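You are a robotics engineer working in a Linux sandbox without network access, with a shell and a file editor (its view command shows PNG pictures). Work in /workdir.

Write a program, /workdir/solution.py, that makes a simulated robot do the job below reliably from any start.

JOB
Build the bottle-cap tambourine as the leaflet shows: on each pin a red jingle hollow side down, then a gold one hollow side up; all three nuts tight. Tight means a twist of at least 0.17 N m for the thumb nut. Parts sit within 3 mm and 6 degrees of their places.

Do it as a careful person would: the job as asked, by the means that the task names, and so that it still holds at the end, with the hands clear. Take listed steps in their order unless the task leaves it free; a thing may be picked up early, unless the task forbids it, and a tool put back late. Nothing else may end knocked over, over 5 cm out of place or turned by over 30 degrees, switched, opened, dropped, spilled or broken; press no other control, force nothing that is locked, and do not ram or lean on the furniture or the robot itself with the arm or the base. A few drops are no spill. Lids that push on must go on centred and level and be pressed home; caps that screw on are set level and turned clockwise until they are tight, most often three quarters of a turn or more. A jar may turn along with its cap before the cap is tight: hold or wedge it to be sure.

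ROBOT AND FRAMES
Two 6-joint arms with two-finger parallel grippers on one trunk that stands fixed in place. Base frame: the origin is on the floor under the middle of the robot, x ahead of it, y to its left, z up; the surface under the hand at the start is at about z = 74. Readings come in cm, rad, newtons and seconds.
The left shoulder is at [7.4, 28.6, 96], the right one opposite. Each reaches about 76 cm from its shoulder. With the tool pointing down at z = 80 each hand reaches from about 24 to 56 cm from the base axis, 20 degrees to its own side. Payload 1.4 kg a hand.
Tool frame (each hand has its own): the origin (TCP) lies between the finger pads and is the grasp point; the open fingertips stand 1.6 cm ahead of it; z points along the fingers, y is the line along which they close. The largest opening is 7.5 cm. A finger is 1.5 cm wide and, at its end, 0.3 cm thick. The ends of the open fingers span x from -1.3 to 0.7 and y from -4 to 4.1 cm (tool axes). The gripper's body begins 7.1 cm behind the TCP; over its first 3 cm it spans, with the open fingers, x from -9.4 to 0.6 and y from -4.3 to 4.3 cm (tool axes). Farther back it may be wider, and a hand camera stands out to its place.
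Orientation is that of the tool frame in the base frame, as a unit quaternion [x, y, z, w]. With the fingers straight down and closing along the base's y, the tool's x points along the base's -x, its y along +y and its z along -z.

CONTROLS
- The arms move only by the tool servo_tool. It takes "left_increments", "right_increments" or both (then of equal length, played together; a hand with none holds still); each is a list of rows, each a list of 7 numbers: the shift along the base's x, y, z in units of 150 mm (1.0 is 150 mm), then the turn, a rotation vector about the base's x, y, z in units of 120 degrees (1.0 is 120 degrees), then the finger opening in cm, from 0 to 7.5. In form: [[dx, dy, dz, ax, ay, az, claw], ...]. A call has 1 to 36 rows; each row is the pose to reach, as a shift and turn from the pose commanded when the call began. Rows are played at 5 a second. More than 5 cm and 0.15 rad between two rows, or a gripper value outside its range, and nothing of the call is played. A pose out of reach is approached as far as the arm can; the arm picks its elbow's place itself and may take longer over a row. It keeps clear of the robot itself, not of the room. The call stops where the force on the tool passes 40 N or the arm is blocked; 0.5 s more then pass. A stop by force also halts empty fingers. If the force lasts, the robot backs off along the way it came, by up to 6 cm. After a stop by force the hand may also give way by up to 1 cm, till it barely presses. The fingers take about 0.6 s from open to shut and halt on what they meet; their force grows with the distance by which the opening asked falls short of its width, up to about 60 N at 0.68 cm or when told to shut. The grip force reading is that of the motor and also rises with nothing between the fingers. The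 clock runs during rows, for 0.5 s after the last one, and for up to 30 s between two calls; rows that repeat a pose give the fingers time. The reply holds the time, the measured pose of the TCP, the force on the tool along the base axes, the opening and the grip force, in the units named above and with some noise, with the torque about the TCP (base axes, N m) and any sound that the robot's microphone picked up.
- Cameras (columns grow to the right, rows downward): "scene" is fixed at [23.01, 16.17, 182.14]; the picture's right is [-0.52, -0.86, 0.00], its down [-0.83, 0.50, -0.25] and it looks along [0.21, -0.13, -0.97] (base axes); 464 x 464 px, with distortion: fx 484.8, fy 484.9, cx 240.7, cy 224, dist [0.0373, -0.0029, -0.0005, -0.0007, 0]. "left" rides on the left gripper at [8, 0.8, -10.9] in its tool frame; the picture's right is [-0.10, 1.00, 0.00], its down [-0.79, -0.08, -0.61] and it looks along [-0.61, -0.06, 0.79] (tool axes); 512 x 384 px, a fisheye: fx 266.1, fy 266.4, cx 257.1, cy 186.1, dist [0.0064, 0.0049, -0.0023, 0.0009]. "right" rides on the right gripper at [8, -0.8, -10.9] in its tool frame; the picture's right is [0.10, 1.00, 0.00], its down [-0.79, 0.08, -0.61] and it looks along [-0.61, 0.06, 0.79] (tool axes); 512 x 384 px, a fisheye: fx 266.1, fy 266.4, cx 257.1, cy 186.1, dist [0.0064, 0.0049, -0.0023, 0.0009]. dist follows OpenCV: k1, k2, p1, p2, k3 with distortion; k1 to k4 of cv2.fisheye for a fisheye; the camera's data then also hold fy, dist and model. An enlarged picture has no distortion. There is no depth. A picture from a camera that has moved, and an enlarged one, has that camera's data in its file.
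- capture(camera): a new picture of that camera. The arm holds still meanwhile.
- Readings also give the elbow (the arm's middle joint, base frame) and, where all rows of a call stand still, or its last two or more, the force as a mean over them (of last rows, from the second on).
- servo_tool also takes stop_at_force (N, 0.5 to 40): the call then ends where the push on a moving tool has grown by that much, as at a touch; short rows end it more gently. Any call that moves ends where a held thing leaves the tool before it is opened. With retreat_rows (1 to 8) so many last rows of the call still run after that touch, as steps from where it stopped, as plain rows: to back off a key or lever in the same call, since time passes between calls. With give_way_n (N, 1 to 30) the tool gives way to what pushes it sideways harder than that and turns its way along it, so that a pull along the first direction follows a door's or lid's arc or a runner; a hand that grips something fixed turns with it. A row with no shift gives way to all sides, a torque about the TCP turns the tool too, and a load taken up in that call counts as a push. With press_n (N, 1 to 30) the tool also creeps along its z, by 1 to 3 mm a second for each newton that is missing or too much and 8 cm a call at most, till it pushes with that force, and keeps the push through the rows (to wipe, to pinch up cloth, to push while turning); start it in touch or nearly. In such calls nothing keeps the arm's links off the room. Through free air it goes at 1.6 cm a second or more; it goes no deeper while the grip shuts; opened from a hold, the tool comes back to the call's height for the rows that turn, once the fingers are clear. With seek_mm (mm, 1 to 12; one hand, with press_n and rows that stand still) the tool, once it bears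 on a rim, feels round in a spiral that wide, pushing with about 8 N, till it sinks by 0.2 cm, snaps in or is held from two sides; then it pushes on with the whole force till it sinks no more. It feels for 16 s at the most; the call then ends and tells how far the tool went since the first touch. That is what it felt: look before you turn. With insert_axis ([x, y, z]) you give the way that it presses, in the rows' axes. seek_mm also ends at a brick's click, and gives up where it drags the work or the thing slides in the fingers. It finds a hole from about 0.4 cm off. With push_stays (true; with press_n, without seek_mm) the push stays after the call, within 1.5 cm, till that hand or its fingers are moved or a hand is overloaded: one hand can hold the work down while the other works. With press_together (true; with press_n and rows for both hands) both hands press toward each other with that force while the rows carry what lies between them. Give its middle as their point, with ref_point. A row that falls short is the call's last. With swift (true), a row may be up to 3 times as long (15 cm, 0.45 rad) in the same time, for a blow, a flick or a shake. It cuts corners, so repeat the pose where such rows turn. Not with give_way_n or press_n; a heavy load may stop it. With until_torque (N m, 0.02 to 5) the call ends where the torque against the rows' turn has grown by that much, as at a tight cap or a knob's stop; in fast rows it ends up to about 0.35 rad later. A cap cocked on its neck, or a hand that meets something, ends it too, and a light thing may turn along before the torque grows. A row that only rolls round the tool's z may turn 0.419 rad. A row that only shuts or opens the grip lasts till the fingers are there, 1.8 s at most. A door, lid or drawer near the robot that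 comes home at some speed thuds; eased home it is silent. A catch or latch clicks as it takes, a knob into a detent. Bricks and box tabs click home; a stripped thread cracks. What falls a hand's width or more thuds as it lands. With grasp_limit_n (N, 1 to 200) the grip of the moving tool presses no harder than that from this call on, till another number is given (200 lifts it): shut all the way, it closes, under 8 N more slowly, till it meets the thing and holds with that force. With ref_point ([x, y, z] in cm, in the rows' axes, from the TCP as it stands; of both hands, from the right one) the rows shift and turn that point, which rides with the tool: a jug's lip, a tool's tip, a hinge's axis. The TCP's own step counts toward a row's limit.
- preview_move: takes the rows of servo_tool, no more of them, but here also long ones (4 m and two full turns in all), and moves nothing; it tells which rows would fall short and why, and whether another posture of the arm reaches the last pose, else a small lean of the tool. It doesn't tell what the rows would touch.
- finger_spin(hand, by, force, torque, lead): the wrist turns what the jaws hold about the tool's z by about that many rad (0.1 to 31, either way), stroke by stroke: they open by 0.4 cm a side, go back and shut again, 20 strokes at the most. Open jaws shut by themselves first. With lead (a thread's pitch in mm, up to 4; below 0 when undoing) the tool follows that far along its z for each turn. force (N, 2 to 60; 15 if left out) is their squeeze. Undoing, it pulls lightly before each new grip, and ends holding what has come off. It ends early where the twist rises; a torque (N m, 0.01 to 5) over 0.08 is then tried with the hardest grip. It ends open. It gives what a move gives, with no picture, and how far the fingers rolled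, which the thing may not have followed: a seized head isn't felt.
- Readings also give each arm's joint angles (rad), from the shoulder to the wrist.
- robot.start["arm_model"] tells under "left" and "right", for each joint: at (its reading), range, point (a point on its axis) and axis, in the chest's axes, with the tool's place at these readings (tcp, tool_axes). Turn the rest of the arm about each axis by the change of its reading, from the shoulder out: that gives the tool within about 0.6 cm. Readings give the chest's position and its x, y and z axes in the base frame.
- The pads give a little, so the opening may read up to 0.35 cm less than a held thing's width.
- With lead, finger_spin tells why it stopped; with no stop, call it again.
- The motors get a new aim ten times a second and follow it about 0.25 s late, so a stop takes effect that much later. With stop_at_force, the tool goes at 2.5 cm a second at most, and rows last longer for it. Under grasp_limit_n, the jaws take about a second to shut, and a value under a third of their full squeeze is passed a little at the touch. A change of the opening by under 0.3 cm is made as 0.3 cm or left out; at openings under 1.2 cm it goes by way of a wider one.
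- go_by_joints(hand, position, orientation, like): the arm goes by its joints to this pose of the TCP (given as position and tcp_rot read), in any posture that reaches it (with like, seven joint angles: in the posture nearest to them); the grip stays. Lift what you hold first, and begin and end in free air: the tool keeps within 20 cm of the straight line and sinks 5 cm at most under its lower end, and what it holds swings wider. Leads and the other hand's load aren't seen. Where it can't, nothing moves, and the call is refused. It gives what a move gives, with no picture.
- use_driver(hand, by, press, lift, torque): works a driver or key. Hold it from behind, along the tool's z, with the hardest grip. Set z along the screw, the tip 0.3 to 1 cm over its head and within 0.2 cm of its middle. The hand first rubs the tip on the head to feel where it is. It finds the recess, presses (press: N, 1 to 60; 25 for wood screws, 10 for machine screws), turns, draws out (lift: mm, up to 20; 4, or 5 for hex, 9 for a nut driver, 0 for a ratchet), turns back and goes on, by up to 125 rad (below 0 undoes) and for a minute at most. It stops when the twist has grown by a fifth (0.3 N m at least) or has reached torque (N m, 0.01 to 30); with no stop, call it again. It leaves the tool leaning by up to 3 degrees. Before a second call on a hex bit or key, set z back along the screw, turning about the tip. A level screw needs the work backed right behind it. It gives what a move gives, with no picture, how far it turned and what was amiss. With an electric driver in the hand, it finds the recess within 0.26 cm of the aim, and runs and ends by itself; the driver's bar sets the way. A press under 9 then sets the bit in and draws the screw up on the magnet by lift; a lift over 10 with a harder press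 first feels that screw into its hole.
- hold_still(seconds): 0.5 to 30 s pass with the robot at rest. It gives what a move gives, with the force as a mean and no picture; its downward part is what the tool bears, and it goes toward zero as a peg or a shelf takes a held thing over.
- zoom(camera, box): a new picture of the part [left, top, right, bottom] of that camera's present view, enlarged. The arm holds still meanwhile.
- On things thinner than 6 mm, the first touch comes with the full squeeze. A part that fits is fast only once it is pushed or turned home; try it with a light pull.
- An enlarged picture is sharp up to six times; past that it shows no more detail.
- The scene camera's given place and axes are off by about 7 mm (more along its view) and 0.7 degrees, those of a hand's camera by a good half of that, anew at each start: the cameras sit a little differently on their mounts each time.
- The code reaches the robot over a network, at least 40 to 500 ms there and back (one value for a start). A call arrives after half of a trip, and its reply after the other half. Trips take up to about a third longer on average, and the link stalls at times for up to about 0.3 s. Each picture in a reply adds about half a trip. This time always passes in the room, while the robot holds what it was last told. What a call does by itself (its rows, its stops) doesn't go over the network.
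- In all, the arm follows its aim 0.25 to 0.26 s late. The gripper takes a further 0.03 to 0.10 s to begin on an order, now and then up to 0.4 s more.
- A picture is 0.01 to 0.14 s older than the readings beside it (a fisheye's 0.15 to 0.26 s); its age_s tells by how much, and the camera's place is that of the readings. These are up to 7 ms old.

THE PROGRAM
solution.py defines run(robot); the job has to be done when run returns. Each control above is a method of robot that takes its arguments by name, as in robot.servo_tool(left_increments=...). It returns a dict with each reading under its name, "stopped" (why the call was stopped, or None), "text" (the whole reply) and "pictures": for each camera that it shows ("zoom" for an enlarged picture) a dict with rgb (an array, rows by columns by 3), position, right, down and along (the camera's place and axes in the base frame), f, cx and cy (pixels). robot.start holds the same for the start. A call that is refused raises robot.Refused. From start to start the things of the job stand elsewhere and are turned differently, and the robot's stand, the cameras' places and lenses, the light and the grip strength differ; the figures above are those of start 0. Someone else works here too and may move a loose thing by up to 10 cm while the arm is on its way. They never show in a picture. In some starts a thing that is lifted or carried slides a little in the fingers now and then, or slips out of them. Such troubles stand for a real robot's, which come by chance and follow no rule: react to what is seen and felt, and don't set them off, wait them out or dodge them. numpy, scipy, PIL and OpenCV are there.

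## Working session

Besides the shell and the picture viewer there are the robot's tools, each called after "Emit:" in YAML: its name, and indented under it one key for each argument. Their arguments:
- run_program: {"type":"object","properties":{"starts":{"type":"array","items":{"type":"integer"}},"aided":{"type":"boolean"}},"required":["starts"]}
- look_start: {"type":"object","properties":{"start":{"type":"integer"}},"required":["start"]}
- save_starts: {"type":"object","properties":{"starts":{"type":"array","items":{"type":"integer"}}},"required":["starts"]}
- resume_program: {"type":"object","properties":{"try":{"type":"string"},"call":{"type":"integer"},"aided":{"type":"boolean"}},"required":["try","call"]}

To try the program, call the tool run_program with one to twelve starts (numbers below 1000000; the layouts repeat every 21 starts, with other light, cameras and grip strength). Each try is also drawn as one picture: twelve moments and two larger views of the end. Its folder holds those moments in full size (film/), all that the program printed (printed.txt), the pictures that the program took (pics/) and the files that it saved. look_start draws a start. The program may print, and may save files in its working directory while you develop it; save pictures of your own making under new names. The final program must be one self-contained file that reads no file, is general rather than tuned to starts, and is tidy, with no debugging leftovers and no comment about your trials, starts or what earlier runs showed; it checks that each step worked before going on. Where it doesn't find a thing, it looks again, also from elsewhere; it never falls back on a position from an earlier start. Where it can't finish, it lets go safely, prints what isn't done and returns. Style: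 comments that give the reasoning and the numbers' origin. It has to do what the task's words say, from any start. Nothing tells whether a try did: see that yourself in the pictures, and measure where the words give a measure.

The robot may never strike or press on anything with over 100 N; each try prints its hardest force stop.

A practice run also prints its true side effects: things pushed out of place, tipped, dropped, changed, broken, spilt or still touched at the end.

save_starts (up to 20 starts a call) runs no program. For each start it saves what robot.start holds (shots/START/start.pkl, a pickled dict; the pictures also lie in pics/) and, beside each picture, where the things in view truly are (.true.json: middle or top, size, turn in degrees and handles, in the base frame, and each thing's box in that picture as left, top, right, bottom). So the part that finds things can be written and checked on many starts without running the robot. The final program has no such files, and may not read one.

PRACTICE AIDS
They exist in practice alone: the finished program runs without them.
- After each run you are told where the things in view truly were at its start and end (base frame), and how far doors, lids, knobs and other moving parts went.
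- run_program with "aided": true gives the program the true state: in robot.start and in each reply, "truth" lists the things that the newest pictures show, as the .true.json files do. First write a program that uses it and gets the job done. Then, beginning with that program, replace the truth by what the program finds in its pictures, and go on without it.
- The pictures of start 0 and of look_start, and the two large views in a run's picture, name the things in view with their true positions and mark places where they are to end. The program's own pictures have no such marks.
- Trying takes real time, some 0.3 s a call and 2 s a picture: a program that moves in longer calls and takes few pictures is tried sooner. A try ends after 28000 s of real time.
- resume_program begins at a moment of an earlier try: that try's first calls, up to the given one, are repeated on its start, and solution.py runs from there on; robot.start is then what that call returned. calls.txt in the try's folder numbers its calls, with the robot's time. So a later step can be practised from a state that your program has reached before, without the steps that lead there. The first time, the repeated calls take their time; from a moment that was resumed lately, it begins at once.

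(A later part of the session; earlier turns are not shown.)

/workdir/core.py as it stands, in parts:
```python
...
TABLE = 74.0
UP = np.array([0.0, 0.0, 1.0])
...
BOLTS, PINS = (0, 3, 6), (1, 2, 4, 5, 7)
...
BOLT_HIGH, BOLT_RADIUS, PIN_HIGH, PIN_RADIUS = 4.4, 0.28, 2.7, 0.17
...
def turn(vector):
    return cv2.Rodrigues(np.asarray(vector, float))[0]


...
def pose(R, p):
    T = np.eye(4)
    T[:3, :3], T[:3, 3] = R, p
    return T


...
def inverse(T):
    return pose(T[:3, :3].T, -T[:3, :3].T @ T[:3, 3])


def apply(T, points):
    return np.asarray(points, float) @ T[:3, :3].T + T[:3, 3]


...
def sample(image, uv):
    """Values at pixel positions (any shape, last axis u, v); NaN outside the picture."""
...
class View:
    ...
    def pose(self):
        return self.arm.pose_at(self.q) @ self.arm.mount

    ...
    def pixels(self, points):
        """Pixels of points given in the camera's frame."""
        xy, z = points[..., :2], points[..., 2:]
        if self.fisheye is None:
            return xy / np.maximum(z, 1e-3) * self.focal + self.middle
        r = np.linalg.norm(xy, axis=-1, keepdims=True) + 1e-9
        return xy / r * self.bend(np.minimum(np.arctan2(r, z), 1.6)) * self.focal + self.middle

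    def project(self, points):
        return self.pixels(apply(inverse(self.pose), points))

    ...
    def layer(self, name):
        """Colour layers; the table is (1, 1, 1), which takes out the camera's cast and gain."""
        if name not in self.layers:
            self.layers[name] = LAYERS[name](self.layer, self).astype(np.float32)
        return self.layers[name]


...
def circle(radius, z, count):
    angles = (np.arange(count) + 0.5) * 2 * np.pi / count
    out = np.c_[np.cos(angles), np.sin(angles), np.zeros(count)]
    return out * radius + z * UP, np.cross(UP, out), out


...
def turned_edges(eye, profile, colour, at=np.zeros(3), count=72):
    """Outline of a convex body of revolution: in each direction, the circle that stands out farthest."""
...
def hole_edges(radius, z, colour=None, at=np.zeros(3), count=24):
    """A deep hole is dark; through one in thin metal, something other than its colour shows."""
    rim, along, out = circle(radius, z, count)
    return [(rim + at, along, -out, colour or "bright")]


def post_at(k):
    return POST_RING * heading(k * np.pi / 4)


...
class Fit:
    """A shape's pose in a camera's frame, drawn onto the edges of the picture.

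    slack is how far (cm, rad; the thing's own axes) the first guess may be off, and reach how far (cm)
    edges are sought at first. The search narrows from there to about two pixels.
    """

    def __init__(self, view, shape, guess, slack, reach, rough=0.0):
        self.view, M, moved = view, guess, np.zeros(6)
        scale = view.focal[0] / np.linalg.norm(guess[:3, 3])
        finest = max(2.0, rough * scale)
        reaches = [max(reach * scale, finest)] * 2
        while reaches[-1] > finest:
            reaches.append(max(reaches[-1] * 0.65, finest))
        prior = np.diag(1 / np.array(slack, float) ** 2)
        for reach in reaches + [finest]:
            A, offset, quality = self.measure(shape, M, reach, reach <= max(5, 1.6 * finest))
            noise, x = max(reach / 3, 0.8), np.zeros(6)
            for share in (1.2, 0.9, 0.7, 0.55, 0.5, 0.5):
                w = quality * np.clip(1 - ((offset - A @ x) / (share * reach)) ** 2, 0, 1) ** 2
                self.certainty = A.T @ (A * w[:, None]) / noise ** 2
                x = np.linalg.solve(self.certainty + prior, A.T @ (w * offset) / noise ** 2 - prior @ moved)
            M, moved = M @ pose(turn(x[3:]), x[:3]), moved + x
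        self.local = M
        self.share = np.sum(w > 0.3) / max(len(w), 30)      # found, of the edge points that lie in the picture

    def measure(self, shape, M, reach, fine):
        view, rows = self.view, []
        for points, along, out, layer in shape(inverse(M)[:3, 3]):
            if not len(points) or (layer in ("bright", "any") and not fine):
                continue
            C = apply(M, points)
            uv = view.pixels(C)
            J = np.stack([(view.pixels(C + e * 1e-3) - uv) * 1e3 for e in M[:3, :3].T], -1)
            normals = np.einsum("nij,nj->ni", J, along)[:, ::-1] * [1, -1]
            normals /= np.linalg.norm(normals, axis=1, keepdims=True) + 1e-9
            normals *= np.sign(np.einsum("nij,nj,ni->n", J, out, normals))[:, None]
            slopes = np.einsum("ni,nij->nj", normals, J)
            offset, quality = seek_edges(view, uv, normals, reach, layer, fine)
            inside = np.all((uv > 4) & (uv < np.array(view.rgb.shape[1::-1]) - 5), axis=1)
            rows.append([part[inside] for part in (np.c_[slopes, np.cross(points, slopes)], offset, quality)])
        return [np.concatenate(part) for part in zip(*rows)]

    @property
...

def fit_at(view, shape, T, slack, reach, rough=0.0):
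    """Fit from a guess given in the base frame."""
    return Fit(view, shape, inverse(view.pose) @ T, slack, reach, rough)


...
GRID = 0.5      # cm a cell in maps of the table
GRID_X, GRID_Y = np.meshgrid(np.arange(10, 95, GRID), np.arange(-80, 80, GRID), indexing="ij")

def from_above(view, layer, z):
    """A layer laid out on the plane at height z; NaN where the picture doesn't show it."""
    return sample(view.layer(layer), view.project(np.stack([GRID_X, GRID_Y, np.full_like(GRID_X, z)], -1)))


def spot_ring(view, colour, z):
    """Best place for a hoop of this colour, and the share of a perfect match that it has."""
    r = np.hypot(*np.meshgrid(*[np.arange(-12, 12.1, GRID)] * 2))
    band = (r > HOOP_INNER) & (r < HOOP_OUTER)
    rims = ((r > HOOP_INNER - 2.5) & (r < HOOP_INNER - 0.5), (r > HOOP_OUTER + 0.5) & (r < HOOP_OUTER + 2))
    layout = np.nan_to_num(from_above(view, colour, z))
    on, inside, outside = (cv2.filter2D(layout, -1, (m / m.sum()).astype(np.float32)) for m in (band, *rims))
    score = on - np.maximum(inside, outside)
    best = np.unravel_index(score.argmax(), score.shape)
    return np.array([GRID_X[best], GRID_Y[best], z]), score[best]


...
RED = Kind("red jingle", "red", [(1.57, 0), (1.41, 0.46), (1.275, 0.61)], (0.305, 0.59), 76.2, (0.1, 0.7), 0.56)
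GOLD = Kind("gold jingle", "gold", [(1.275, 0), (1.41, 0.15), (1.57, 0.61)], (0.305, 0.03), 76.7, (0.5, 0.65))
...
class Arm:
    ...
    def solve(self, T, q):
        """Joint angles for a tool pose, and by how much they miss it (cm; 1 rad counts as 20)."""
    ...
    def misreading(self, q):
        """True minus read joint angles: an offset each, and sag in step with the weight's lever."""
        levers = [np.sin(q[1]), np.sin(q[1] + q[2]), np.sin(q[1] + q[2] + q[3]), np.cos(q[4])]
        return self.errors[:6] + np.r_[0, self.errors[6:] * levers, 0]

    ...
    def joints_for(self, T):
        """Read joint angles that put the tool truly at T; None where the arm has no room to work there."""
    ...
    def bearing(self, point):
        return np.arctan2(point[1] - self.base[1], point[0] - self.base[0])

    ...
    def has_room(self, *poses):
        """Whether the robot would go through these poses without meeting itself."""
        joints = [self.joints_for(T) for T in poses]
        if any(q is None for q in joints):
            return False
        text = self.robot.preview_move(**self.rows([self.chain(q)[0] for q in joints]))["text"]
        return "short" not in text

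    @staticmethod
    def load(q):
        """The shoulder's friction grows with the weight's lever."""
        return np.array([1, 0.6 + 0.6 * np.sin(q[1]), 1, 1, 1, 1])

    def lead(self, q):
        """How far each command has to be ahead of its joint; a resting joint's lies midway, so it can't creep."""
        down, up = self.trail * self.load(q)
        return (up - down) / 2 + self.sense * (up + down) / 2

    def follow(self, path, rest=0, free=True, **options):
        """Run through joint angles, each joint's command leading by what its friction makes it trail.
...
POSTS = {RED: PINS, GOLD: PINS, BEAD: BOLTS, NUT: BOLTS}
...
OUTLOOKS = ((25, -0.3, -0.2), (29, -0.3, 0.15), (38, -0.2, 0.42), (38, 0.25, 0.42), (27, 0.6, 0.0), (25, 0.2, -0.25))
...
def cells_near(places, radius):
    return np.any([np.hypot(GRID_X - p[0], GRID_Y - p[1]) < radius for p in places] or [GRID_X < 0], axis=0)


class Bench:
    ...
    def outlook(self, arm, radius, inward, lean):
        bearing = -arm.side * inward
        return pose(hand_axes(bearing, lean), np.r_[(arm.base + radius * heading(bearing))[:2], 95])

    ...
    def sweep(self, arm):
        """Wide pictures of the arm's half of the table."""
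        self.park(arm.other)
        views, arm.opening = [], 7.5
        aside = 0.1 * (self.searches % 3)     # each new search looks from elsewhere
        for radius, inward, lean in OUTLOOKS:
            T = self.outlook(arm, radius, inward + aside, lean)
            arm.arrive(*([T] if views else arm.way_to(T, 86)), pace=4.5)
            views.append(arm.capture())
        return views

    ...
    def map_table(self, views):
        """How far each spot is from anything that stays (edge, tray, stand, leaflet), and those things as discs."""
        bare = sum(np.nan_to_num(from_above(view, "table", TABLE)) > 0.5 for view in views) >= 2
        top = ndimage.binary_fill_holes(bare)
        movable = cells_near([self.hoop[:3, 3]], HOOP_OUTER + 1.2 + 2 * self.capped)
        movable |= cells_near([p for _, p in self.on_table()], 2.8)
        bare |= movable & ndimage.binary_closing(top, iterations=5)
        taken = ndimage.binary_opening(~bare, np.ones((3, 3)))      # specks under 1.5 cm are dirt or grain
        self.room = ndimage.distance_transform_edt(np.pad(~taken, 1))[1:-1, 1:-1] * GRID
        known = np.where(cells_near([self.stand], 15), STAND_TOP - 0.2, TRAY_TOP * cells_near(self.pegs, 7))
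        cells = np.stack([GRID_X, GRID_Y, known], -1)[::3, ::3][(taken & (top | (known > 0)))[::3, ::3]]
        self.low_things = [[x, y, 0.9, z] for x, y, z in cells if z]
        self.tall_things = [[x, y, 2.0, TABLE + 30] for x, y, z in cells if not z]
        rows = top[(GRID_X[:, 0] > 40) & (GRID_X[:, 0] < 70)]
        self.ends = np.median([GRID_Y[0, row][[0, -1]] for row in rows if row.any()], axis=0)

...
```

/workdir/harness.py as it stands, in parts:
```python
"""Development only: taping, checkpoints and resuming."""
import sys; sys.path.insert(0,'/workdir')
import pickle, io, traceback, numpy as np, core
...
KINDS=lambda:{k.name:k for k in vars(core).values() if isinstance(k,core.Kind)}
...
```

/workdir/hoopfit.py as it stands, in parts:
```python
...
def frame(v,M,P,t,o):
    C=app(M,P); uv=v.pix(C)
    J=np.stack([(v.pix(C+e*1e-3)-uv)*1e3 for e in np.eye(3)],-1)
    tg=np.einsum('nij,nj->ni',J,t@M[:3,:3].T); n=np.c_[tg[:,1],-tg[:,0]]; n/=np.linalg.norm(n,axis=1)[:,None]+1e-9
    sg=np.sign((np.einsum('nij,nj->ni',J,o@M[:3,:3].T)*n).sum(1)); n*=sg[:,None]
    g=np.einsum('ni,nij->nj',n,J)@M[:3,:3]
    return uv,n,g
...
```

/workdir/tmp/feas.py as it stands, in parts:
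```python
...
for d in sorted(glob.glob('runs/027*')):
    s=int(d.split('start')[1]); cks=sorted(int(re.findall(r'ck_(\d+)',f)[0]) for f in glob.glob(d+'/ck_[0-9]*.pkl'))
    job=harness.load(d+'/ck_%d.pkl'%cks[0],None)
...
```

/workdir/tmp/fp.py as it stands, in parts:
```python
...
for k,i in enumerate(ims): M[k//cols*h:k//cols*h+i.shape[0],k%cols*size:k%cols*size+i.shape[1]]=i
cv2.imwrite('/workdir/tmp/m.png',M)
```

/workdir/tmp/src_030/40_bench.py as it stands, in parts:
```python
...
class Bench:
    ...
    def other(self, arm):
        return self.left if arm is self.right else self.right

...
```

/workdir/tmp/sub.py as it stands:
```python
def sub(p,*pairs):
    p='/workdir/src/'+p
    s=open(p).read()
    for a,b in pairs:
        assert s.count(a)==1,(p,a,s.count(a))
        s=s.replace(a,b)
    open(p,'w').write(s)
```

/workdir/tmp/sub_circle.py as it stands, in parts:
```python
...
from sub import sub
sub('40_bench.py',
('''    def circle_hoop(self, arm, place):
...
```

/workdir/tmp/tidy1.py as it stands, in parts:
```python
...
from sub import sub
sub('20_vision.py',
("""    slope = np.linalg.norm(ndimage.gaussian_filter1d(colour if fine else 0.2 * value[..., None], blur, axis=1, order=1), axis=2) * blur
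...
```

```bash
cd /workdir && cat > tmp/d1.py <<'EOF'
import sys; sys.path.insert(0,'/workdir')
import harness,core,glob,numpy as np,cv2
from core import *
from tape import Tape
for s in (191,194):
    d=glob.glob('/workdir/runs/032_start%d'%s)[0]; ck=sorted(glob.glob(d+'/ck_[0-9]*.pkl'))[-1]
    job=harness.load(ck,None)
    for arm in job.arms:
        print(s,arm.name,arm.errors[:6])
        for r,i,l in OUTLOOKS:
            T=job.outlook(arm,r,i,l); b=arm.bearing(T[:3,3])
            true,miss=arm.solve(T,np.array([-arm.side*b,0.6,1.4,1.0,1.57,0]))
            print('   ',r,i,l,arm.joints_for(T) is not None,(true-arm.misreading(true)),'%.3f'%miss)
print(arm.limits)
ims=[]
for f in sorted(glob.glob('/workdir/runs/032_start*/data.pkl')):
    job,views,zooms,truth,close=harness.load(f,None)
    for t,vs in close:
        print(f[-12:-9],t['name'],t['centre'],'tilt',t['tilt'],t['foot_top_z'],len(vs))
        if vs:
            im=cv2.resize(vs[0].rgb[...,::-1],(190,190),interpolation=cv2.INTER_AREA); cv2.putText(im,'%s %.1f t%d'%(f[-12:-9],t['centre'][2],t['tilt']),(2,12),0,0.45,(0,255,0),1); ims.append(im)
cols=8; M=np.zeros((190*((len(ims)+cols-1)//cols),190*cols,3),np.uint8)
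for k,i in enumerate(ims): M[k//cols*190:k//cols*190+190,k%cols*190:k%cols*190+190]=i
cv2.imwrite('/workdir/tmp/m.png',M)
EOF
./py tmp/d1.py
```

```text
191 left [ 0.03  0.   -0.01 -0.07 -0.02 -0.04]
    25 -0.3 -0.2 True [-0.33  0.27  1.7   1.45  1.59  0.04] 0.000
    29 -0.3 0.15 True [-0.33  0.1   1.84  1.13  1.59  0.04] 0.000
    38 -0.2 0.42 True [-0.23  0.19  1.76  0.85  1.59  0.04] 0.000
    38 0.25 0.42 True [0.22 0.19 1.76 0.85 1.59 0.04] 0.000
    27 0.6 0.0 True [0.57 0.16 1.78 1.28 1.59 0.04] 0.000
    25 0.2 -0.25 False [0.17 0.31 1.66 1.49 1.59 0.04] 0.000
191 right [-0.04 -0.    0.    0.02  0.01 -0.01]
    25 -0.3 -0.2 True [-0.26  0.27  1.68  1.37  1.56  0.01] 0.000
    29 -0.3 0.15 True [-0.26  0.1   1.82  1.05  1.56  0.01] 0.000
    38 -0.2 0.42 True [-0.16  0.2   1.74  0.76  1.56  0.01] 0.000
    38 0.25 0.42 True [0.29 0.2  1.74 0.76 1.56 0.01] 0.000
    27 0.6 0.0 True [0.64 0.17 1.76 1.2  1.56 0.01] 0.000
    25 0.2 -0.25 True [0.24 0.32 1.64 1.41 1.56 0.01] 0.000
194 left [-0.   -0.02 -0.   -0.07 -0.02 -0.04]
    25 -0.3 -0.2 True [-0.3   0.28  1.68  1.45  1.59  0.04] 0.000
    29 -0.3 0.15 True [-0.3   0.12  1.82  1.14  1.59  0.04] 0.000
    38 -0.2 0.42 True [-0.2   0.21  1.74  0.85  1.59  0.04] 0.000
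    38 0.25 0.42 True [0.25 0.21 1.74 0.85 1.59 0.04] 0.000
    27 0.6 0.0 True [0.6  0.18 1.76 1.28 1.59 0.04] 0.000
    25 0.2 -0.25 False [0.2  0.33 1.64 1.5  1.59 0.04] 0.000
194 right [-0.03  0.   -0.02 -0.03 -0.02  0.01]
    25 -0.3 -0.2 True [-0.27  0.27  1.7   1.41  1.59 -0.01] 0.000
    29 -0.3 0.15 True [-0.27  0.1   1.84  1.09  1.59 -0.01] 0.000
    38 -0.2 0.42 True [-0.17  0.19  1.76  0.81  1.59 -0.01] 0.000
    38 0.25 0.42 True [ 0.28  0.19  1.76  0.81  1.59 -0.01] 0.000
    27 0.6 0.0 True [ 0.63  0.16  1.78  1.24  1.59 -0.01] 0.000
    25 0.2 -0.25 True [ 0.23  0.31  1.66  1.46  1.59 -0.01] 0.000
[[-2.58 -1.54  0.03 -1.54  0.03 -2.06]
 [ 3.02  2.06  3.05  1.54  3.11  2.06]]
192 red jingle [39.3, 1.3, 74.3] tilt 0 [74.0, 74.6] 4
192 gold jingle [45.6, -19.8, 76.5] tilt 54 [74.7, 78.2] 4
192 red jingle [42.2, -25.3, 76.4] tilt 34 [74.9, 77.9] 4
192 gold jingle [43.3, -18.2, 75.5] tilt 0 [75.2, 75.8] 4
192 gold jingle [43.5, -13.5, 75.5] tilt 0 [75.2, 75.8] 4
193 red jingle [38.0, -2.3, 75.0] tilt 27 [73.7, 76.3] 4
193 gold jingle [39.3, 2.5, 74.3] tilt 0 [74.0, 74.6] 4
193 red jingle [47.1, -17.7, 76.5] tilt 0 [76.2, 76.8] 4
193 gold jingle [52.6, -17.0, 77.0] tilt 0 [76.7, 77.3] 4
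193 red jingle [47.7, -22.8, 76.5] tilt 0 [76.2, 76.8] 4
193 gold jingle [51.9, -22.3, 76.5] tilt 58 [74.5, 78.6] 4
193 red jingle [48.2, -27.1, 76.4] tilt 36 [75.0, 77.8] 4
193 gold jingle [55.8, -11.1, 75.0] tilt 34 [73.6, 76.4] 4
193 red jingle [48.9, -33.2, 76.5] tilt 0 [76.2, 76.8] 4
193 gold jingle [54.5, -32.5, 77.0] tilt 0 [76.7, 77.3] 4
196 red jingle [39.8, -26.7, 76.4] tilt 35 [74.8, 77.9] 4
196 gold jingle [44.4, -28.1, 77.0] tilt 0 [76.7, 77.3] 4
196 red jingle [51.3, -12.0, 74.8] tilt 18 [74.0, 75.7] 4
196 gold jingle [42.8, -21.3, 74.3] tilt 180 [74.0, 74.7] 4
196 red jingle [36.9, -37.2, 76.5] tilt 0 [76.2, 76.8] 4
196 gold jingle [43.4, -25.5, 75.5] tilt 0 [75.2, 75.8] 4
196 red jingle [35.9, -42.3, 76.5] tilt 0 [76.2, 76.8] 4
196 gold jingle [46.7, -35.7, 75.0] tilt 37 [73.5, 76.6] 4
196 red jingle [40.9, -32.8, 75.5] tilt 180 [75.2, 75.8] 4
196 gold jingle [40.4, -48.5, 77.0] tilt 0 [76.7, 77.3] 4
197 red jingle [47.8, -15.7, 76.5] tilt 40 [75.0, 78.0] 4
197 gold jingle [47.2, -3.0, 75.2] tilt 180 [74.9, 75.5] 4
197 gold jingle [52.8, -31.9, 76.6] tilt 63 [74.7, 78.5] 4
197 red jingle [51.3, -27.1, 76.3] tilt 30 [75.0, 77.5] 4
197 gold jingle [56.5, -15.4, 74.9] tilt 29 [73.6, 76.3] 4
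198 gold jingle [54.9, -5.2, 74.3] tilt 0 [74.0, 74.6] 4
198 red jingle [53.3, -17.0, 76.4] tilt 35 [74.9, 77.8] 4
198 gold jingle [56.9, -20.0, 75.5] tilt 0 [75.2, 75.8] 4
198 red jingle [50.1, 2.5, 75.2] tilt 0 [74.9, 75.5] 4
198 gold jingle [49.4, -3.5, 75.2] tilt 0 [74.9, 75.5] 4
198 red jingle [45.4, -17.6, 74.3] tilt 180 [74.0, 74.6] 4
199 red jingle [37.1, -11.8, 76.5] tilt 0 [76.2, 76.8] 4
199 gold jingle [40.3, -8.7, 75.5] tilt 0 [75.2, 75.8] 4
199 red jingle [42.5, -3.9, 75.2] tilt 0 [74.9, 75.5] 4
199 gold jingle [42.4, 2.9, 74.3] tilt 0 [74.0, 74.6] 4
199 red jingle [42.7, -18.3, 75.5] tilt 0 [75.2, 75.8] 4
199 gold jingle [45.7, -19.9, 77.0] tilt 0 [76.7, 77.3] 4
199 red jingle [41.4, -14.6, 75.5] tilt 180 [75.2, 75.8] 4
199 gold jingle [44.4, -25.6, 75.5] tilt 180 [75.2, 75.8] 4
199 red jingle [43.7, -31.5, 76.5] tilt 0 [76.2, 76.8] 4
199 gold jingle [49.0, -29.7, 77.0] tilt 0 [76.7, 77.3] 4
200 red jingle [55.2, -16.7, 76.5] tilt 0 [76.2, 76.8] 4
200 gold jingle [60.6, -17.5, 77.0] tilt 0 [76.7, 77.3] 4
200 gold jingle [51.2, -17.6, 75.2] tilt 146 [73.9, 76.4] 4
200 red jingle [53.6, -27.0, 76.5] tilt 0 [76.2, 76.8] 4
200 gold jingle [59.2, -27.8, 77.0] tilt 0 [76.7, 77.3] 4
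200 red jingle [52.9, -32.2, 76.5] tilt 0 [76.2, 76.8] 4
200 gold jingle [46.5, -15.9, 74.3] tilt 0 [74.0, 74.6] 4
200 red jingle [54.9, -30.0, 75.5] tilt 0 [75.2, 75.8] 4
200 gold jingle [57.2, -26.9, 76.6] tilt 126 [74.6, 78.7] 4
```

View /workdir/tmp/m.png

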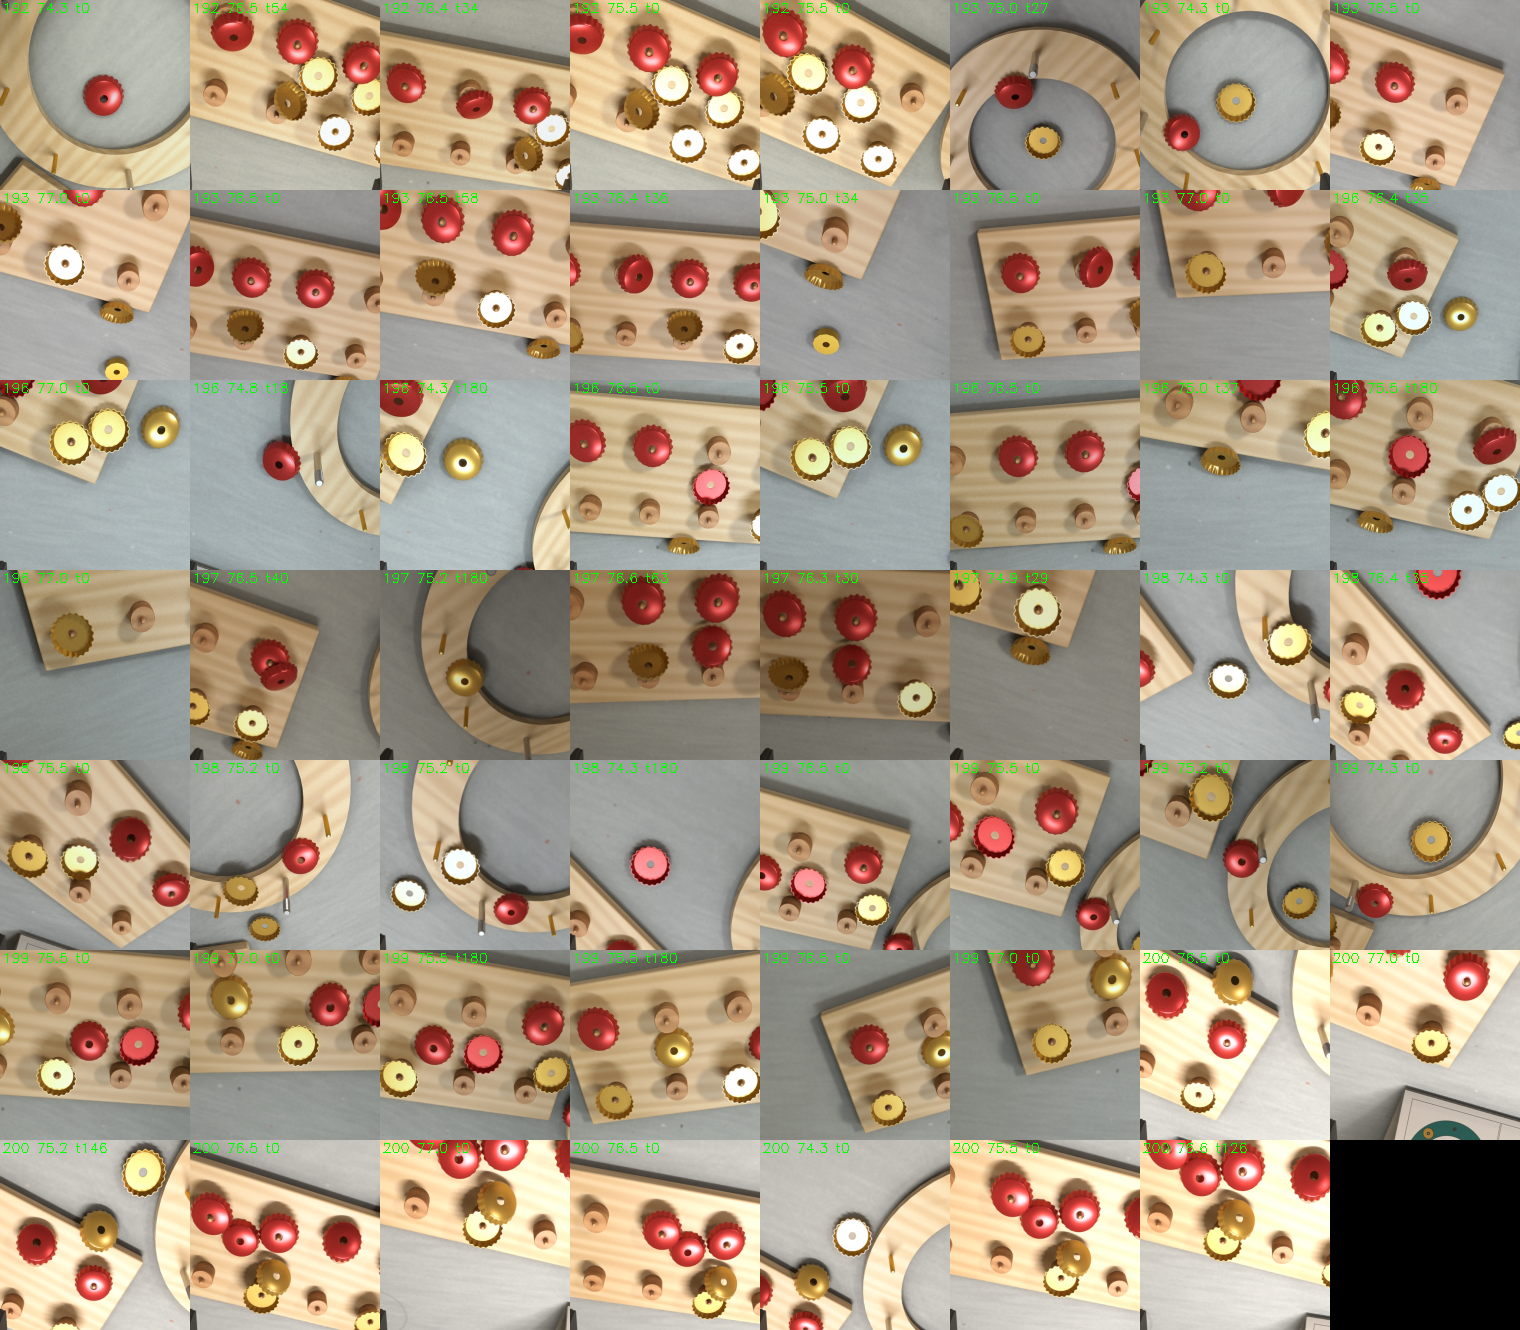

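```bash
cd /workdir && cat > tmp/sub3.py <<'EOF'
import sys; sys.path.insert(0,'/workdir/tmp')
from sub import sub
sub('40_bench.py',
('''            T = self.outlook(arm, radius, inward + aside, lean)
''','''            # Leaning back takes the wrist close to its limit, and the calibration may put it beyond.
            T = next(filter(arm.bend, (self.outlook(arm, radius, inward + aside, lean + more) for more in (0, 0.1, 0.2))))
'''),
('''np.nan_to_num(from_above(view, "table", TABLE))''','''from_above(view, view.layer("table"), TABLE)'''))
sub('20_vision.py',
('''def from_above(view, layer, z):
    """A layer laid out on the plane at height z; NaN where the picture doesn't show it."""
    return sample(view.layer(layer), view.project(np.stack([GRID_X, GRID_Y, np.full_like(GRID_X, z)], -1)))
''','''def from_above(view, image, z):
    """An image of this view laid out on the plane at height z; 0 where the picture doesn't show it."""
    return np.nan_to_num(sample(image, view.project(np.stack([GRID_X, GRID_Y, np.full_like(GRID_X, z)], -1))))
'''),
('''    layout = np.nan_to_num(from_above(view, colour, z))
''','''    layout = from_above(view, view.layer(colour), z)
'''),
('''    edges are sought at first. The search narrows from there to about two pixels.
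    """

    def __init__(self, view, shape, guess, slack, reach, rough=0.0):
        self.view, M, moved = view, guess, np.zeros(6)
''','''    edges are sought at first. The search narrows from there to about two pixels. Other views may join in.
    """

    def __init__(self, view, shape, guess, slack, reach, rough=0.0, others=()):
        self.view, M, moved = view, guess, np.zeros(6)
        links = [(view, np.eye(4))] + [(other, inverse(other.pose) @ view.pose) for other in others]
'''),
('''            A, offset, quality = self.measure(shape, M, reach, reach <= max(5, 1.6 * finest))
''','''            fine = reach <= max(5, 1.6 * finest)
            rows = [row for each, link in links for row in self.measure(each, shape, link @ M, reach, fine)]
            A, offset, quality = (np.concatenate(part) for part in zip(*rows))
'''),
('''    def measure(self, shape, M, reach, fine):
        view, rows = self.view, []
''','''    @staticmethod
    def measure(view, shape, M, reach, fine):
        """For each set of edge points: how a change of pose would move them, their offsets and their weights."""
'''),
('''            rows.append([part[inside] for part in (np.c_[slopes, np.cross(points, slopes)], offset, quality)])
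        return [np.concatenate(part) for part in zip(*rows)]
''','''            yield [part[inside] for part in (np.c_[slopes, np.cross(points, slopes)], offset, quality)]
'''),
('''def fit_at(view, shape, T, slack, reach, rough=0.0):
    """Fit from a guess given in the base frame."""
    return Fit(view, shape, inverse(view.pose) @ T, slack, reach, rough)
''','''def fit_at(view, shape, T, slack, reach, rough=0.0, others=()):
    """Fit from a guess given in the base frame."""
    return Fit(view, shape, inverse(view.pose) @ T, slack, reach, rough, others)
'''),
('''        self.share = np.sum(w > 0.3)''','''        self.w = w  # DEV
        self.share = np.sum(w > 0.3)'''))
EOF
python3 tmp/sub3.py && ./build.sh && cat > tmp/d2.py <<'EOF'
import sys; sys.path.insert(0,'/workdir')
import harness,core,glob,numpy as np,cv2,time
from core import *
def unexplained(view,kind,known):
    image=view.layer(kind.colour).copy()
    for profile,place in known:
        rims=np.vstack([circle(r+0.3,z,12)[0] for r,z in profile])+place
        uv=view.project(rims)
        if np.abs(uv).max()<3000: cv2.fillConvexPoly(image,cv2.convexHull(uv.round().astype(np.int32)),0)
    return image
def strays(job,views,kind,known,n):
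    r=np.hypot(*np.meshgrid(*[np.arange(-3.5,3.6,GRID)]*2)); a=r<kind.radius-0.2; b=(r>kind.radius+0.7)&(r<kind.radius+1.7)
    kernel=(a/a.sum()-b/b.sum()).astype(np.float32)
    images=[unexplained(v,kind,known) for v in views]
    zs=TABLE+np.arange(0.3,4.5,0.5)
    votes=np.array([cv2.filter2D(sum(from_above(v,i,z) for v,i in zip(views,images)),-1,kernel) for z in zs])
    out=[]
    for _ in range(n):
        l,i,j=np.unravel_index(votes.argmax(),votes.shape); p=np.array([GRID_X[i,j],GRID_Y[i,j],zs[l]]); out.append((p,votes[l,i,j]))
        votes[:,cells_near([p],2.5)]=-1
    return out
if __name__=='__main__':
  for f in sorted(glob.glob('/workdir/runs/032_start*/data.pkl')):
    job,views,zooms,truth,close=harness.load(f,None)
    for kind in (RED,GOLD):
        known=[(k.profile,p) for k in POSTS if k.colour==kind.colour for p in job.loose[k]]
        known+=[([(PIN_RADIUS,0),(PIN_RADIUS,PIN_HIGH)],apply(job.hoop,post_at(k))) for k in PINS]
        true=[t for t in truth if t['name']==kind.name and all(np.linalg.norm(p+0.3*UP-t['centre'])>1.2 for p in job.loose[kind])]
        t0=time.time(); res=strays(job,views,kind,known,5)
        s=''
        for p,v in res:
            t=min(true,key=lambda t:np.linalg.norm(p-t['centre']),default=None); d=p-t['centre']
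            s+=' | %.1f '%v+('(%.1f %.1f t%d)'%(np.hypot(*d[:2]),d[2],t['tilt']) if np.linalg.norm(d)<2.5 else 'X%s'%p.round(0).tolist())
        print(f[-12:-9],kind.name[:4],len(true),s,'%.1fs'%(time.time()-t0))
EOF
./py tmp/d2.py
```

```text
192 red  3  | 8.4 (0.8 0.0 t0) | 6.5 (0.8 0.3 t0) | 5.3 (0.4 -0.1 t34) | 3.5 X[38.0, 4.0, 77.0] | 3.0 X[42.0, -13.0, 74.0] 0.7s
192 gold 2  | 4.8 (1.4 0.8 t0) | 3.8 (0.7 0.8 t0) | 2.4 X[42.0, -15.0, 78.0] | 1.9 X[94.0, 2.0, 78.0] | 1.9 (2.1 -1.2 t0) 0.6s
193 red  5  | 7.5 (1.2 -0.2 t27) | 6.6 (1.8 -0.2 t0) | 6.1 (2.0 -0.1 t36) | 3.3 X[37.0, -1.0, 77.0] | 2.5 X[44.0, -24.0, 78.0] 0.7s
193 gold 5  | 6.4 (1.0 0.5 t0) | 6.0 (1.9 0.3 t58) | 4.0 (1.9 -0.2 t34) | 3.7 X[54.0, -24.0, 74.0] | 2.5 X[38.0, 4.0, 77.0] 0.6s
196 red  5  | 5.9 (1.9 0.0 t18) | 4.4 (1.8 -0.6 t35) | 4.1 X[48.0, -14.0, 77.0] | 3.7 (2.0 0.3 t180) | 1.4 X[36.0, -33.0, 78.0] 0.7s
196 gold 5  | 4.5 (1.9 0.0 t180) | 3.4 (2.3 -0.2 t37) | 2.8 (2.0 0.3 t0) | 1.8 X[42.0, -28.0, 74.0] | 1.7 X[39.0, -24.0, 78.0] 0.6s
197 red  3  | 6.6 (0.2 -0.5 t30) | 6.5 (0.5 -0.2 t0) | 3.7 X[49.0, -28.0, 78.0] | 2.5 X[46.0, -32.0, 78.0] | 2.4 (0.3 -0.7 t40) 0.6s
197 gold 3  | 6.0 (0.5 -0.4 t180) | 5.4 (0.2 -0.8 t63) | 3.1 X[50.0, -32.0, 78.0] | 2.9 (0.1 -0.1 t29) | 2.4 X[46.0, -0.0, 77.0] 0.7s
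198 red  3  | 7.7 (1.0 -0.1 t35) | 7.6 (0.6 0.1 t0) | 4.9 (0.4 0.0 t180) | 4.2 X[56.0, -16.0, 74.0] | 3.9 X[51.0, -19.0, 78.0] 0.7s
198 gold 3  | 6.4 (0.5 0.1 t0) | 5.5 (0.8 0.5 t0) | 5.5 (0.5 0.3 t0) | 3.0 X[53.0, -8.0, 77.0] | 2.7 X[48.0, -1.0, 78.0] 0.6s
199 red  3  | 7.0 (1.1 -0.2 t0) | 6.7 (1.3 0.1 t0) | 6.1 (1.4 0.3 t180) | 3.3 X[40.0, -19.0, 78.0] | 2.9 X[39.0, -16.0, 78.0] 0.6s
199 gold 3  | 6.0 (1.8 0.5 t0) | 5.6 (1.2 0.3 t180) | 4.9 (1.1 0.3 t0) | 2.3 X[42.0, -26.0, 78.0] | 2.3 X[40.0, 2.0, 77.0] 0.5s
200 red  3  | 7.2 (1.0 -0.1 t35) | 6.2 (0.7 -0.2 t0) | 3.5 X[55.0, -20.0, 74.0] | 3.4 X[52.0, -18.0, 78.0] | 3.4 (1.5 0.8 t0) 0.6s
200 gold 3  | 6.8 (0.7 -0.4 t146) | 5.4 (0.8 -0.3 t126) | 3.4 X[48.0, -19.0, 78.0] | 2.8 (1.0 0.5 t0) | 2.7 X[54.0, -27.0, 78.0] 0.6s
```

```bash
cd /workdir && cat > tmp/d3.py <<'EOF'
import sys; sys.path[:0]=['/workdir','/workdir/tmp']
import harness,core,glob,numpy as np,cv2,time,pickle
from core import *
from d2 import strays,unexplained
cases=[]
for f in sorted(glob.glob('/workdir/runs/032_start*/data.pkl')):
    job,views,zooms,truth,close=harness.load(f,None)
    offs=[min((p+0.3*UP-t['centre'] for t in truth if t['name']==k.name),key=np.linalg.norm) for k in (RED,GOLD) for p in job.loose[k]]
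    off=np.median(offs,axis=0)
    for kind in (RED,GOLD):
        known=[(k.profile,p) for k in POSTS if k.colour==kind.colour for p in job.loose[k]]
        known+=[([(PIN_RADIUS,0),(PIN_RADIUS,PIN_HIGH)],apply(job.hoop,post_at(k))) for k in PINS]
        s=''
        for n in range(4):
            (p,v),=strays(job,views,kind,known,1); known.append(([(kind.radius,-0.8),(kind.radius,0.8)],p))
            c=min((c for c in close if c[0]['name']==kind.name),key=lambda c:np.linalg.norm(p-off-c[0]['centre'])); d=p-off-c[0]['centre']
            ok=np.linalg.norm(d)<2
            s+=' | %.1f '%v+('(%.1f %.1f t%d)'%(np.hypot(*d[:2]),d[2],c[0]['tilt']) if ok else 'X%s'%p.round(0).tolist())
            if ok and n<3: cases.append((f,kind.name,p,off,[i for i,x in enumerate(close) if x is c][0]))
        print(f[-12:-9],kind.name[:4],s)
pickle.dump(cases,open('/workdir/tmp/cases.pkl','wb')); print(len(cases))
EOF
./py tmp/d3.py; cat > tmp/d4.py <<'EOF'
import sys; sys.path[:0]=['/workdir','/workdir/tmp']
import harness,core,glob,numpy as np,cv2,time,pickle
from core import *
cases=pickle.load(open('/workdir/tmp/cases.pkl','rb')); last=None; ims=[]
def tumbled(kind,middle,tilt,yaw):
    R=turn([0,0,yaw])@turn([0,tilt,0]); return pose(R,middle-R@(kind.high/2*UP))
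def shape(kind):
    def edges(eye):
        e=turned_edges(eye,kind.profile,kind.colour,count=36)
        return e+(hole_edges(*kind.hole,"any",count=18) if abs(eye[2])/np.linalg.norm(eye)>0.45 else [])
    return edges
for f,name,p,off,i in cases:
    if f!=last: data=harness.load(f,None); last=f
    kind=harness.KINDS()[name]; t,vs=data[4][i]; t0=time.time()
    starts=[(0,0)]+[(0.8,a) for a in np.arange(6)*np.pi/3]+[(1.5,a) for a in np.arange(3)*np.pi/3]
    fits=[fit_at(vs[0],shape(kind),tumbled(kind,p,a+flip,b),[1,1,1,0.4,0.4,1e-3],0.8,0.1,vs[1:]) for a,b in starts for flip in (0,np.pi)]
    best=max(fits,key=lambda f:f.w.mean()); M=best.pose
    other=max([f.w.mean() for f in fits if f.pose[:3,2]@M[:3,2]<0],default=0)
    tilt=np.degrees(np.arccos(M[2,2])); d=apply(M,0.3*UP)-off-t['centre']
    print(f[-12:-9],name[:4],'true %3d got %3d'%(t['tilt'],tilt),'err %.1f %.1f'%(np.hypot(*d[:2]),d[2]),'share %.2f w %.2f other %.2f'%(best.share,best.w.mean(),other),'%.1fs'%(time.time()-t0),'BAD' if abs(tilt-t['tilt'])>20 else '')
    for v in vs: v.layers={}
EOF
./py tmp/d4.py
```

```text
192 red   | 8.4 (0.4 0.0 t0) | 6.5 X[40.0, -15.0, 77.0] | 5.3 (0.2 -0.1 t34) | 0.1 X[32.0, -10.0, 75.0]
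192 gold  | 4.8 (0.9 -0.2 t54) | 3.8 (0.2 0.8 t0) | 1.9 X[94.0, 2.0, 78.0] | 1.3 X[78.0, -6.0, 75.0]
193 red   | 7.5 (1.1 -0.2 t27) | 6.6 (0.2 -0.2 t0) | 6.3 (0.3 -0.1 t36) | 0.1 X[30.0, -10.0, 75.0]
193 gold  | 6.4 (1.0 0.5 t0) | 6.0 (0.1 0.3 t58) | 4.0 (0.6 -0.2 t34) | 1.4 X[94.0, 20.0, 77.0]
196 red   | 5.9 (0.5 0.0 t18) | 4.4 (0.6 -0.6 t35) | 3.7 (0.5 0.3 t180) | 0.1 X[75.0, 26.0, 75.0]
196 gold  | 4.5 (0.6 0.0 t180) | 3.4 (0.4 -0.2 t37) | 3.0 (0.4 0.3 t0) | 1.3 X[66.0, -10.0, 77.0]
197 red   | 6.6 (0.8 -0.5 t30) | 6.5 X[48.0, -32.0, 76.0] | 2.4 (0.8 -0.7 t40) | 0.3 X[50.0, -20.0, 75.0]
197 gold  | 6.0 (0.7 -0.4 t180) | 5.4 (0.8 -0.8 t63) | 2.9 (0.6 -0.1 t29) | 1.3 X[80.0, -6.0, 75.0]
198 red   | 7.7 (0.5 -0.1 t35) | 7.6 (0.6 0.1 t0) | 4.9 (0.3 0.0 t180) | 0.1 X[84.0, 8.0, 76.0]
198 gold  | 6.4 (0.3 0.1 t0) | 5.5 (0.3 0.5 t0) | 5.5 (0.3 0.3 t0) | 1.5 X[70.0, -16.0, 78.0]
199 red   | 7.0 (0.3 -0.2 t0) | 6.7 (0.6 0.1 t0) | 6.1 (0.5 0.3 t180) | 0.2 X[70.0, 16.0, 77.0]
199 gold  | 6.0 (1.0 0.5 t0) | 5.6 (0.2 0.3 t180) | 4.9 (0.4 0.3 t0) | 1.4 X[70.0, -9.0, 77.0]
200 red   | 7.2 X[52.0, -22.0, 76.0] | 6.2 (0.3 -0.2 t0) | 3.4 (0.5 0.8 t0) | 0.2 X[78.0, 17.0, 76.0]
200 gold  | 6.8 (0.3 -0.4 t146) | 5.4 (0.3 -0.3 t126) | 2.8 (0.4 0.5 t0) | 1.5 X[70.0, -14.0, 77.0]
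38
192 red  true   0 got   1 err 0.2 0.4 share 0.70 w 0.58 other 0.29 0.8s 
192 red  true  34 got  33 err 0.2 0.1 share 0.66 w 0.52 other 0.34 0.8s 
192 gold true  54 got  53 err 0.3 -0.0 share 0.45 w 0.39 other 0.27 0.9s 
192 gold true   0 got   2 err 0.3 0.0 share 0.48 w 0.39 other 0.24 0.9s 
193 red  true  27 got  26 err 1.1 0.3 share 0.58 w 0.50 other 0.28 0.9s 
193 red  true   0 got   0 err 0.4 0.0 share 0.62 w 0.49 other 0.33 0.9s 
193 red  true  36 got  34 err 0.3 -0.1 share 0.64 w 0.52 other 0.30 0.9s 
193 gold true   0 got   1 err 1.1 0.2 share 0.60 w 0.49 other 0.24 0.9s 
193 gold true  58 got  58 err 0.3 -0.1 share 0.49 w 0.41 other 0.29 0.8s 
193 gold true  34 got  33 err 0.5 -0.1 share 0.48 w 0.38 other 0.27 0.7s 
196 red  true  18 got  18 err 0.8 -0.3 share 0.50 w 0.41 other 0.28 0.8s 
196 red  true  35 got  33 err 0.5 0.0 share 0.61 w 0.52 other 0.34 0.8s 
196 red  true 180 got 178 err 0.2 0.1 share 0.62 w 0.51 other 0.28 0.9s 
196 gold true 180 got 179 err 0.5 0.1 share 0.55 w 0.46 other 0.26 0.8s 
196 gold true  37 got  36 err 0.2 -0.1 share 0.44 w 0.36 other 0.23 0.8s 
196 gold true   0 got   6 err 0.4 -0.1 share 0.42 w 0.35 other 0.28 0.9s 
197 red  true  30 got  29 err 0.1 -0.1 share 0.56 w 0.46 other 0.26 0.8s 
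197 red  true  40 got  41 err 0.3 -0.0 share 0.65 w 0.52 other 0.30 0.8s 
197 gold true 180 got 179 err 0.3 0.1 share 0.65 w 0.54 other 0.33 0.8s 
197 gold true  63 got  63 err 0.1 -0.1 share 0.54 w 0.43 other 0.31 0.8s 
197 gold true  29 got  29 err 0.0 -0.2 share 0.58 w 0.46 other 0.26 0.8s 
198 red  true  35 got  35 err 0.3 -0.0 share 0.60 w 0.50 other 0.27 0.9s 
198 red  true   0 got   0 err 0.4 0.0 share 0.84 w 0.72 other 0.33 0.9s 
198 red  true 180 got 177 err 0.4 0.0 share 0.70 w 0.57 other 0.23 0.9s 
198 gold true   0 got   0 err 0.5 0.0 share 0.48 w 0.38 other 0.23 0.8s 
198 gold true   0 got   1 err 0.4 -0.0 share 0.66 w 0.50 other 0.22 0.8s 
198 gold true   0 got   0 err 0.2 0.0 share 0.57 w 0.46 other 0.24 0.8s 
199 red  true   0 got   0 err 0.3 0.2 share 0.79 w 0.64 other 0.28 0.8s 
199 red  true   0 got   0 err 0.7 0.2 share 0.57 w 0.47 other 0.26 0.8s 
199 red  true 180 got 179 err 0.4 0.3 share 0.72 w 0.56 other 0.28 0.8s 
199 gold true   0 got   3 err 0.9 0.3 share 0.43 w 0.33 other 0.21 0.8s 
199 gold true 180 got 179 err 0.1 0.2 share 0.64 w 0.54 other 0.27 0.9s 
199 gold true   0 got   1 err 0.6 0.2 share 0.57 w 0.46 other 0.21 0.8s 
200 red  true   0 got   0 err 0.0 0.1 share 0.59 w 0.48 other 0.30 0.8s 
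200 red  true   0 got   5 err 0.2 0.1 share 0.40 w 0.33 other 0.27 0.8s 
200 gold true 146 got 146 err 0.1 0.1 share 0.43 w 0.37 other 0.25 0.7s 
200 gold true 126 got 127 err 0.2 0.1 share 0.42 w 0.35 other 0.20 0.8s 
200 gold true   0 got   4 err 0.1 0.0 share 0.43 w 0.32 other 0.20 0.8s 
```

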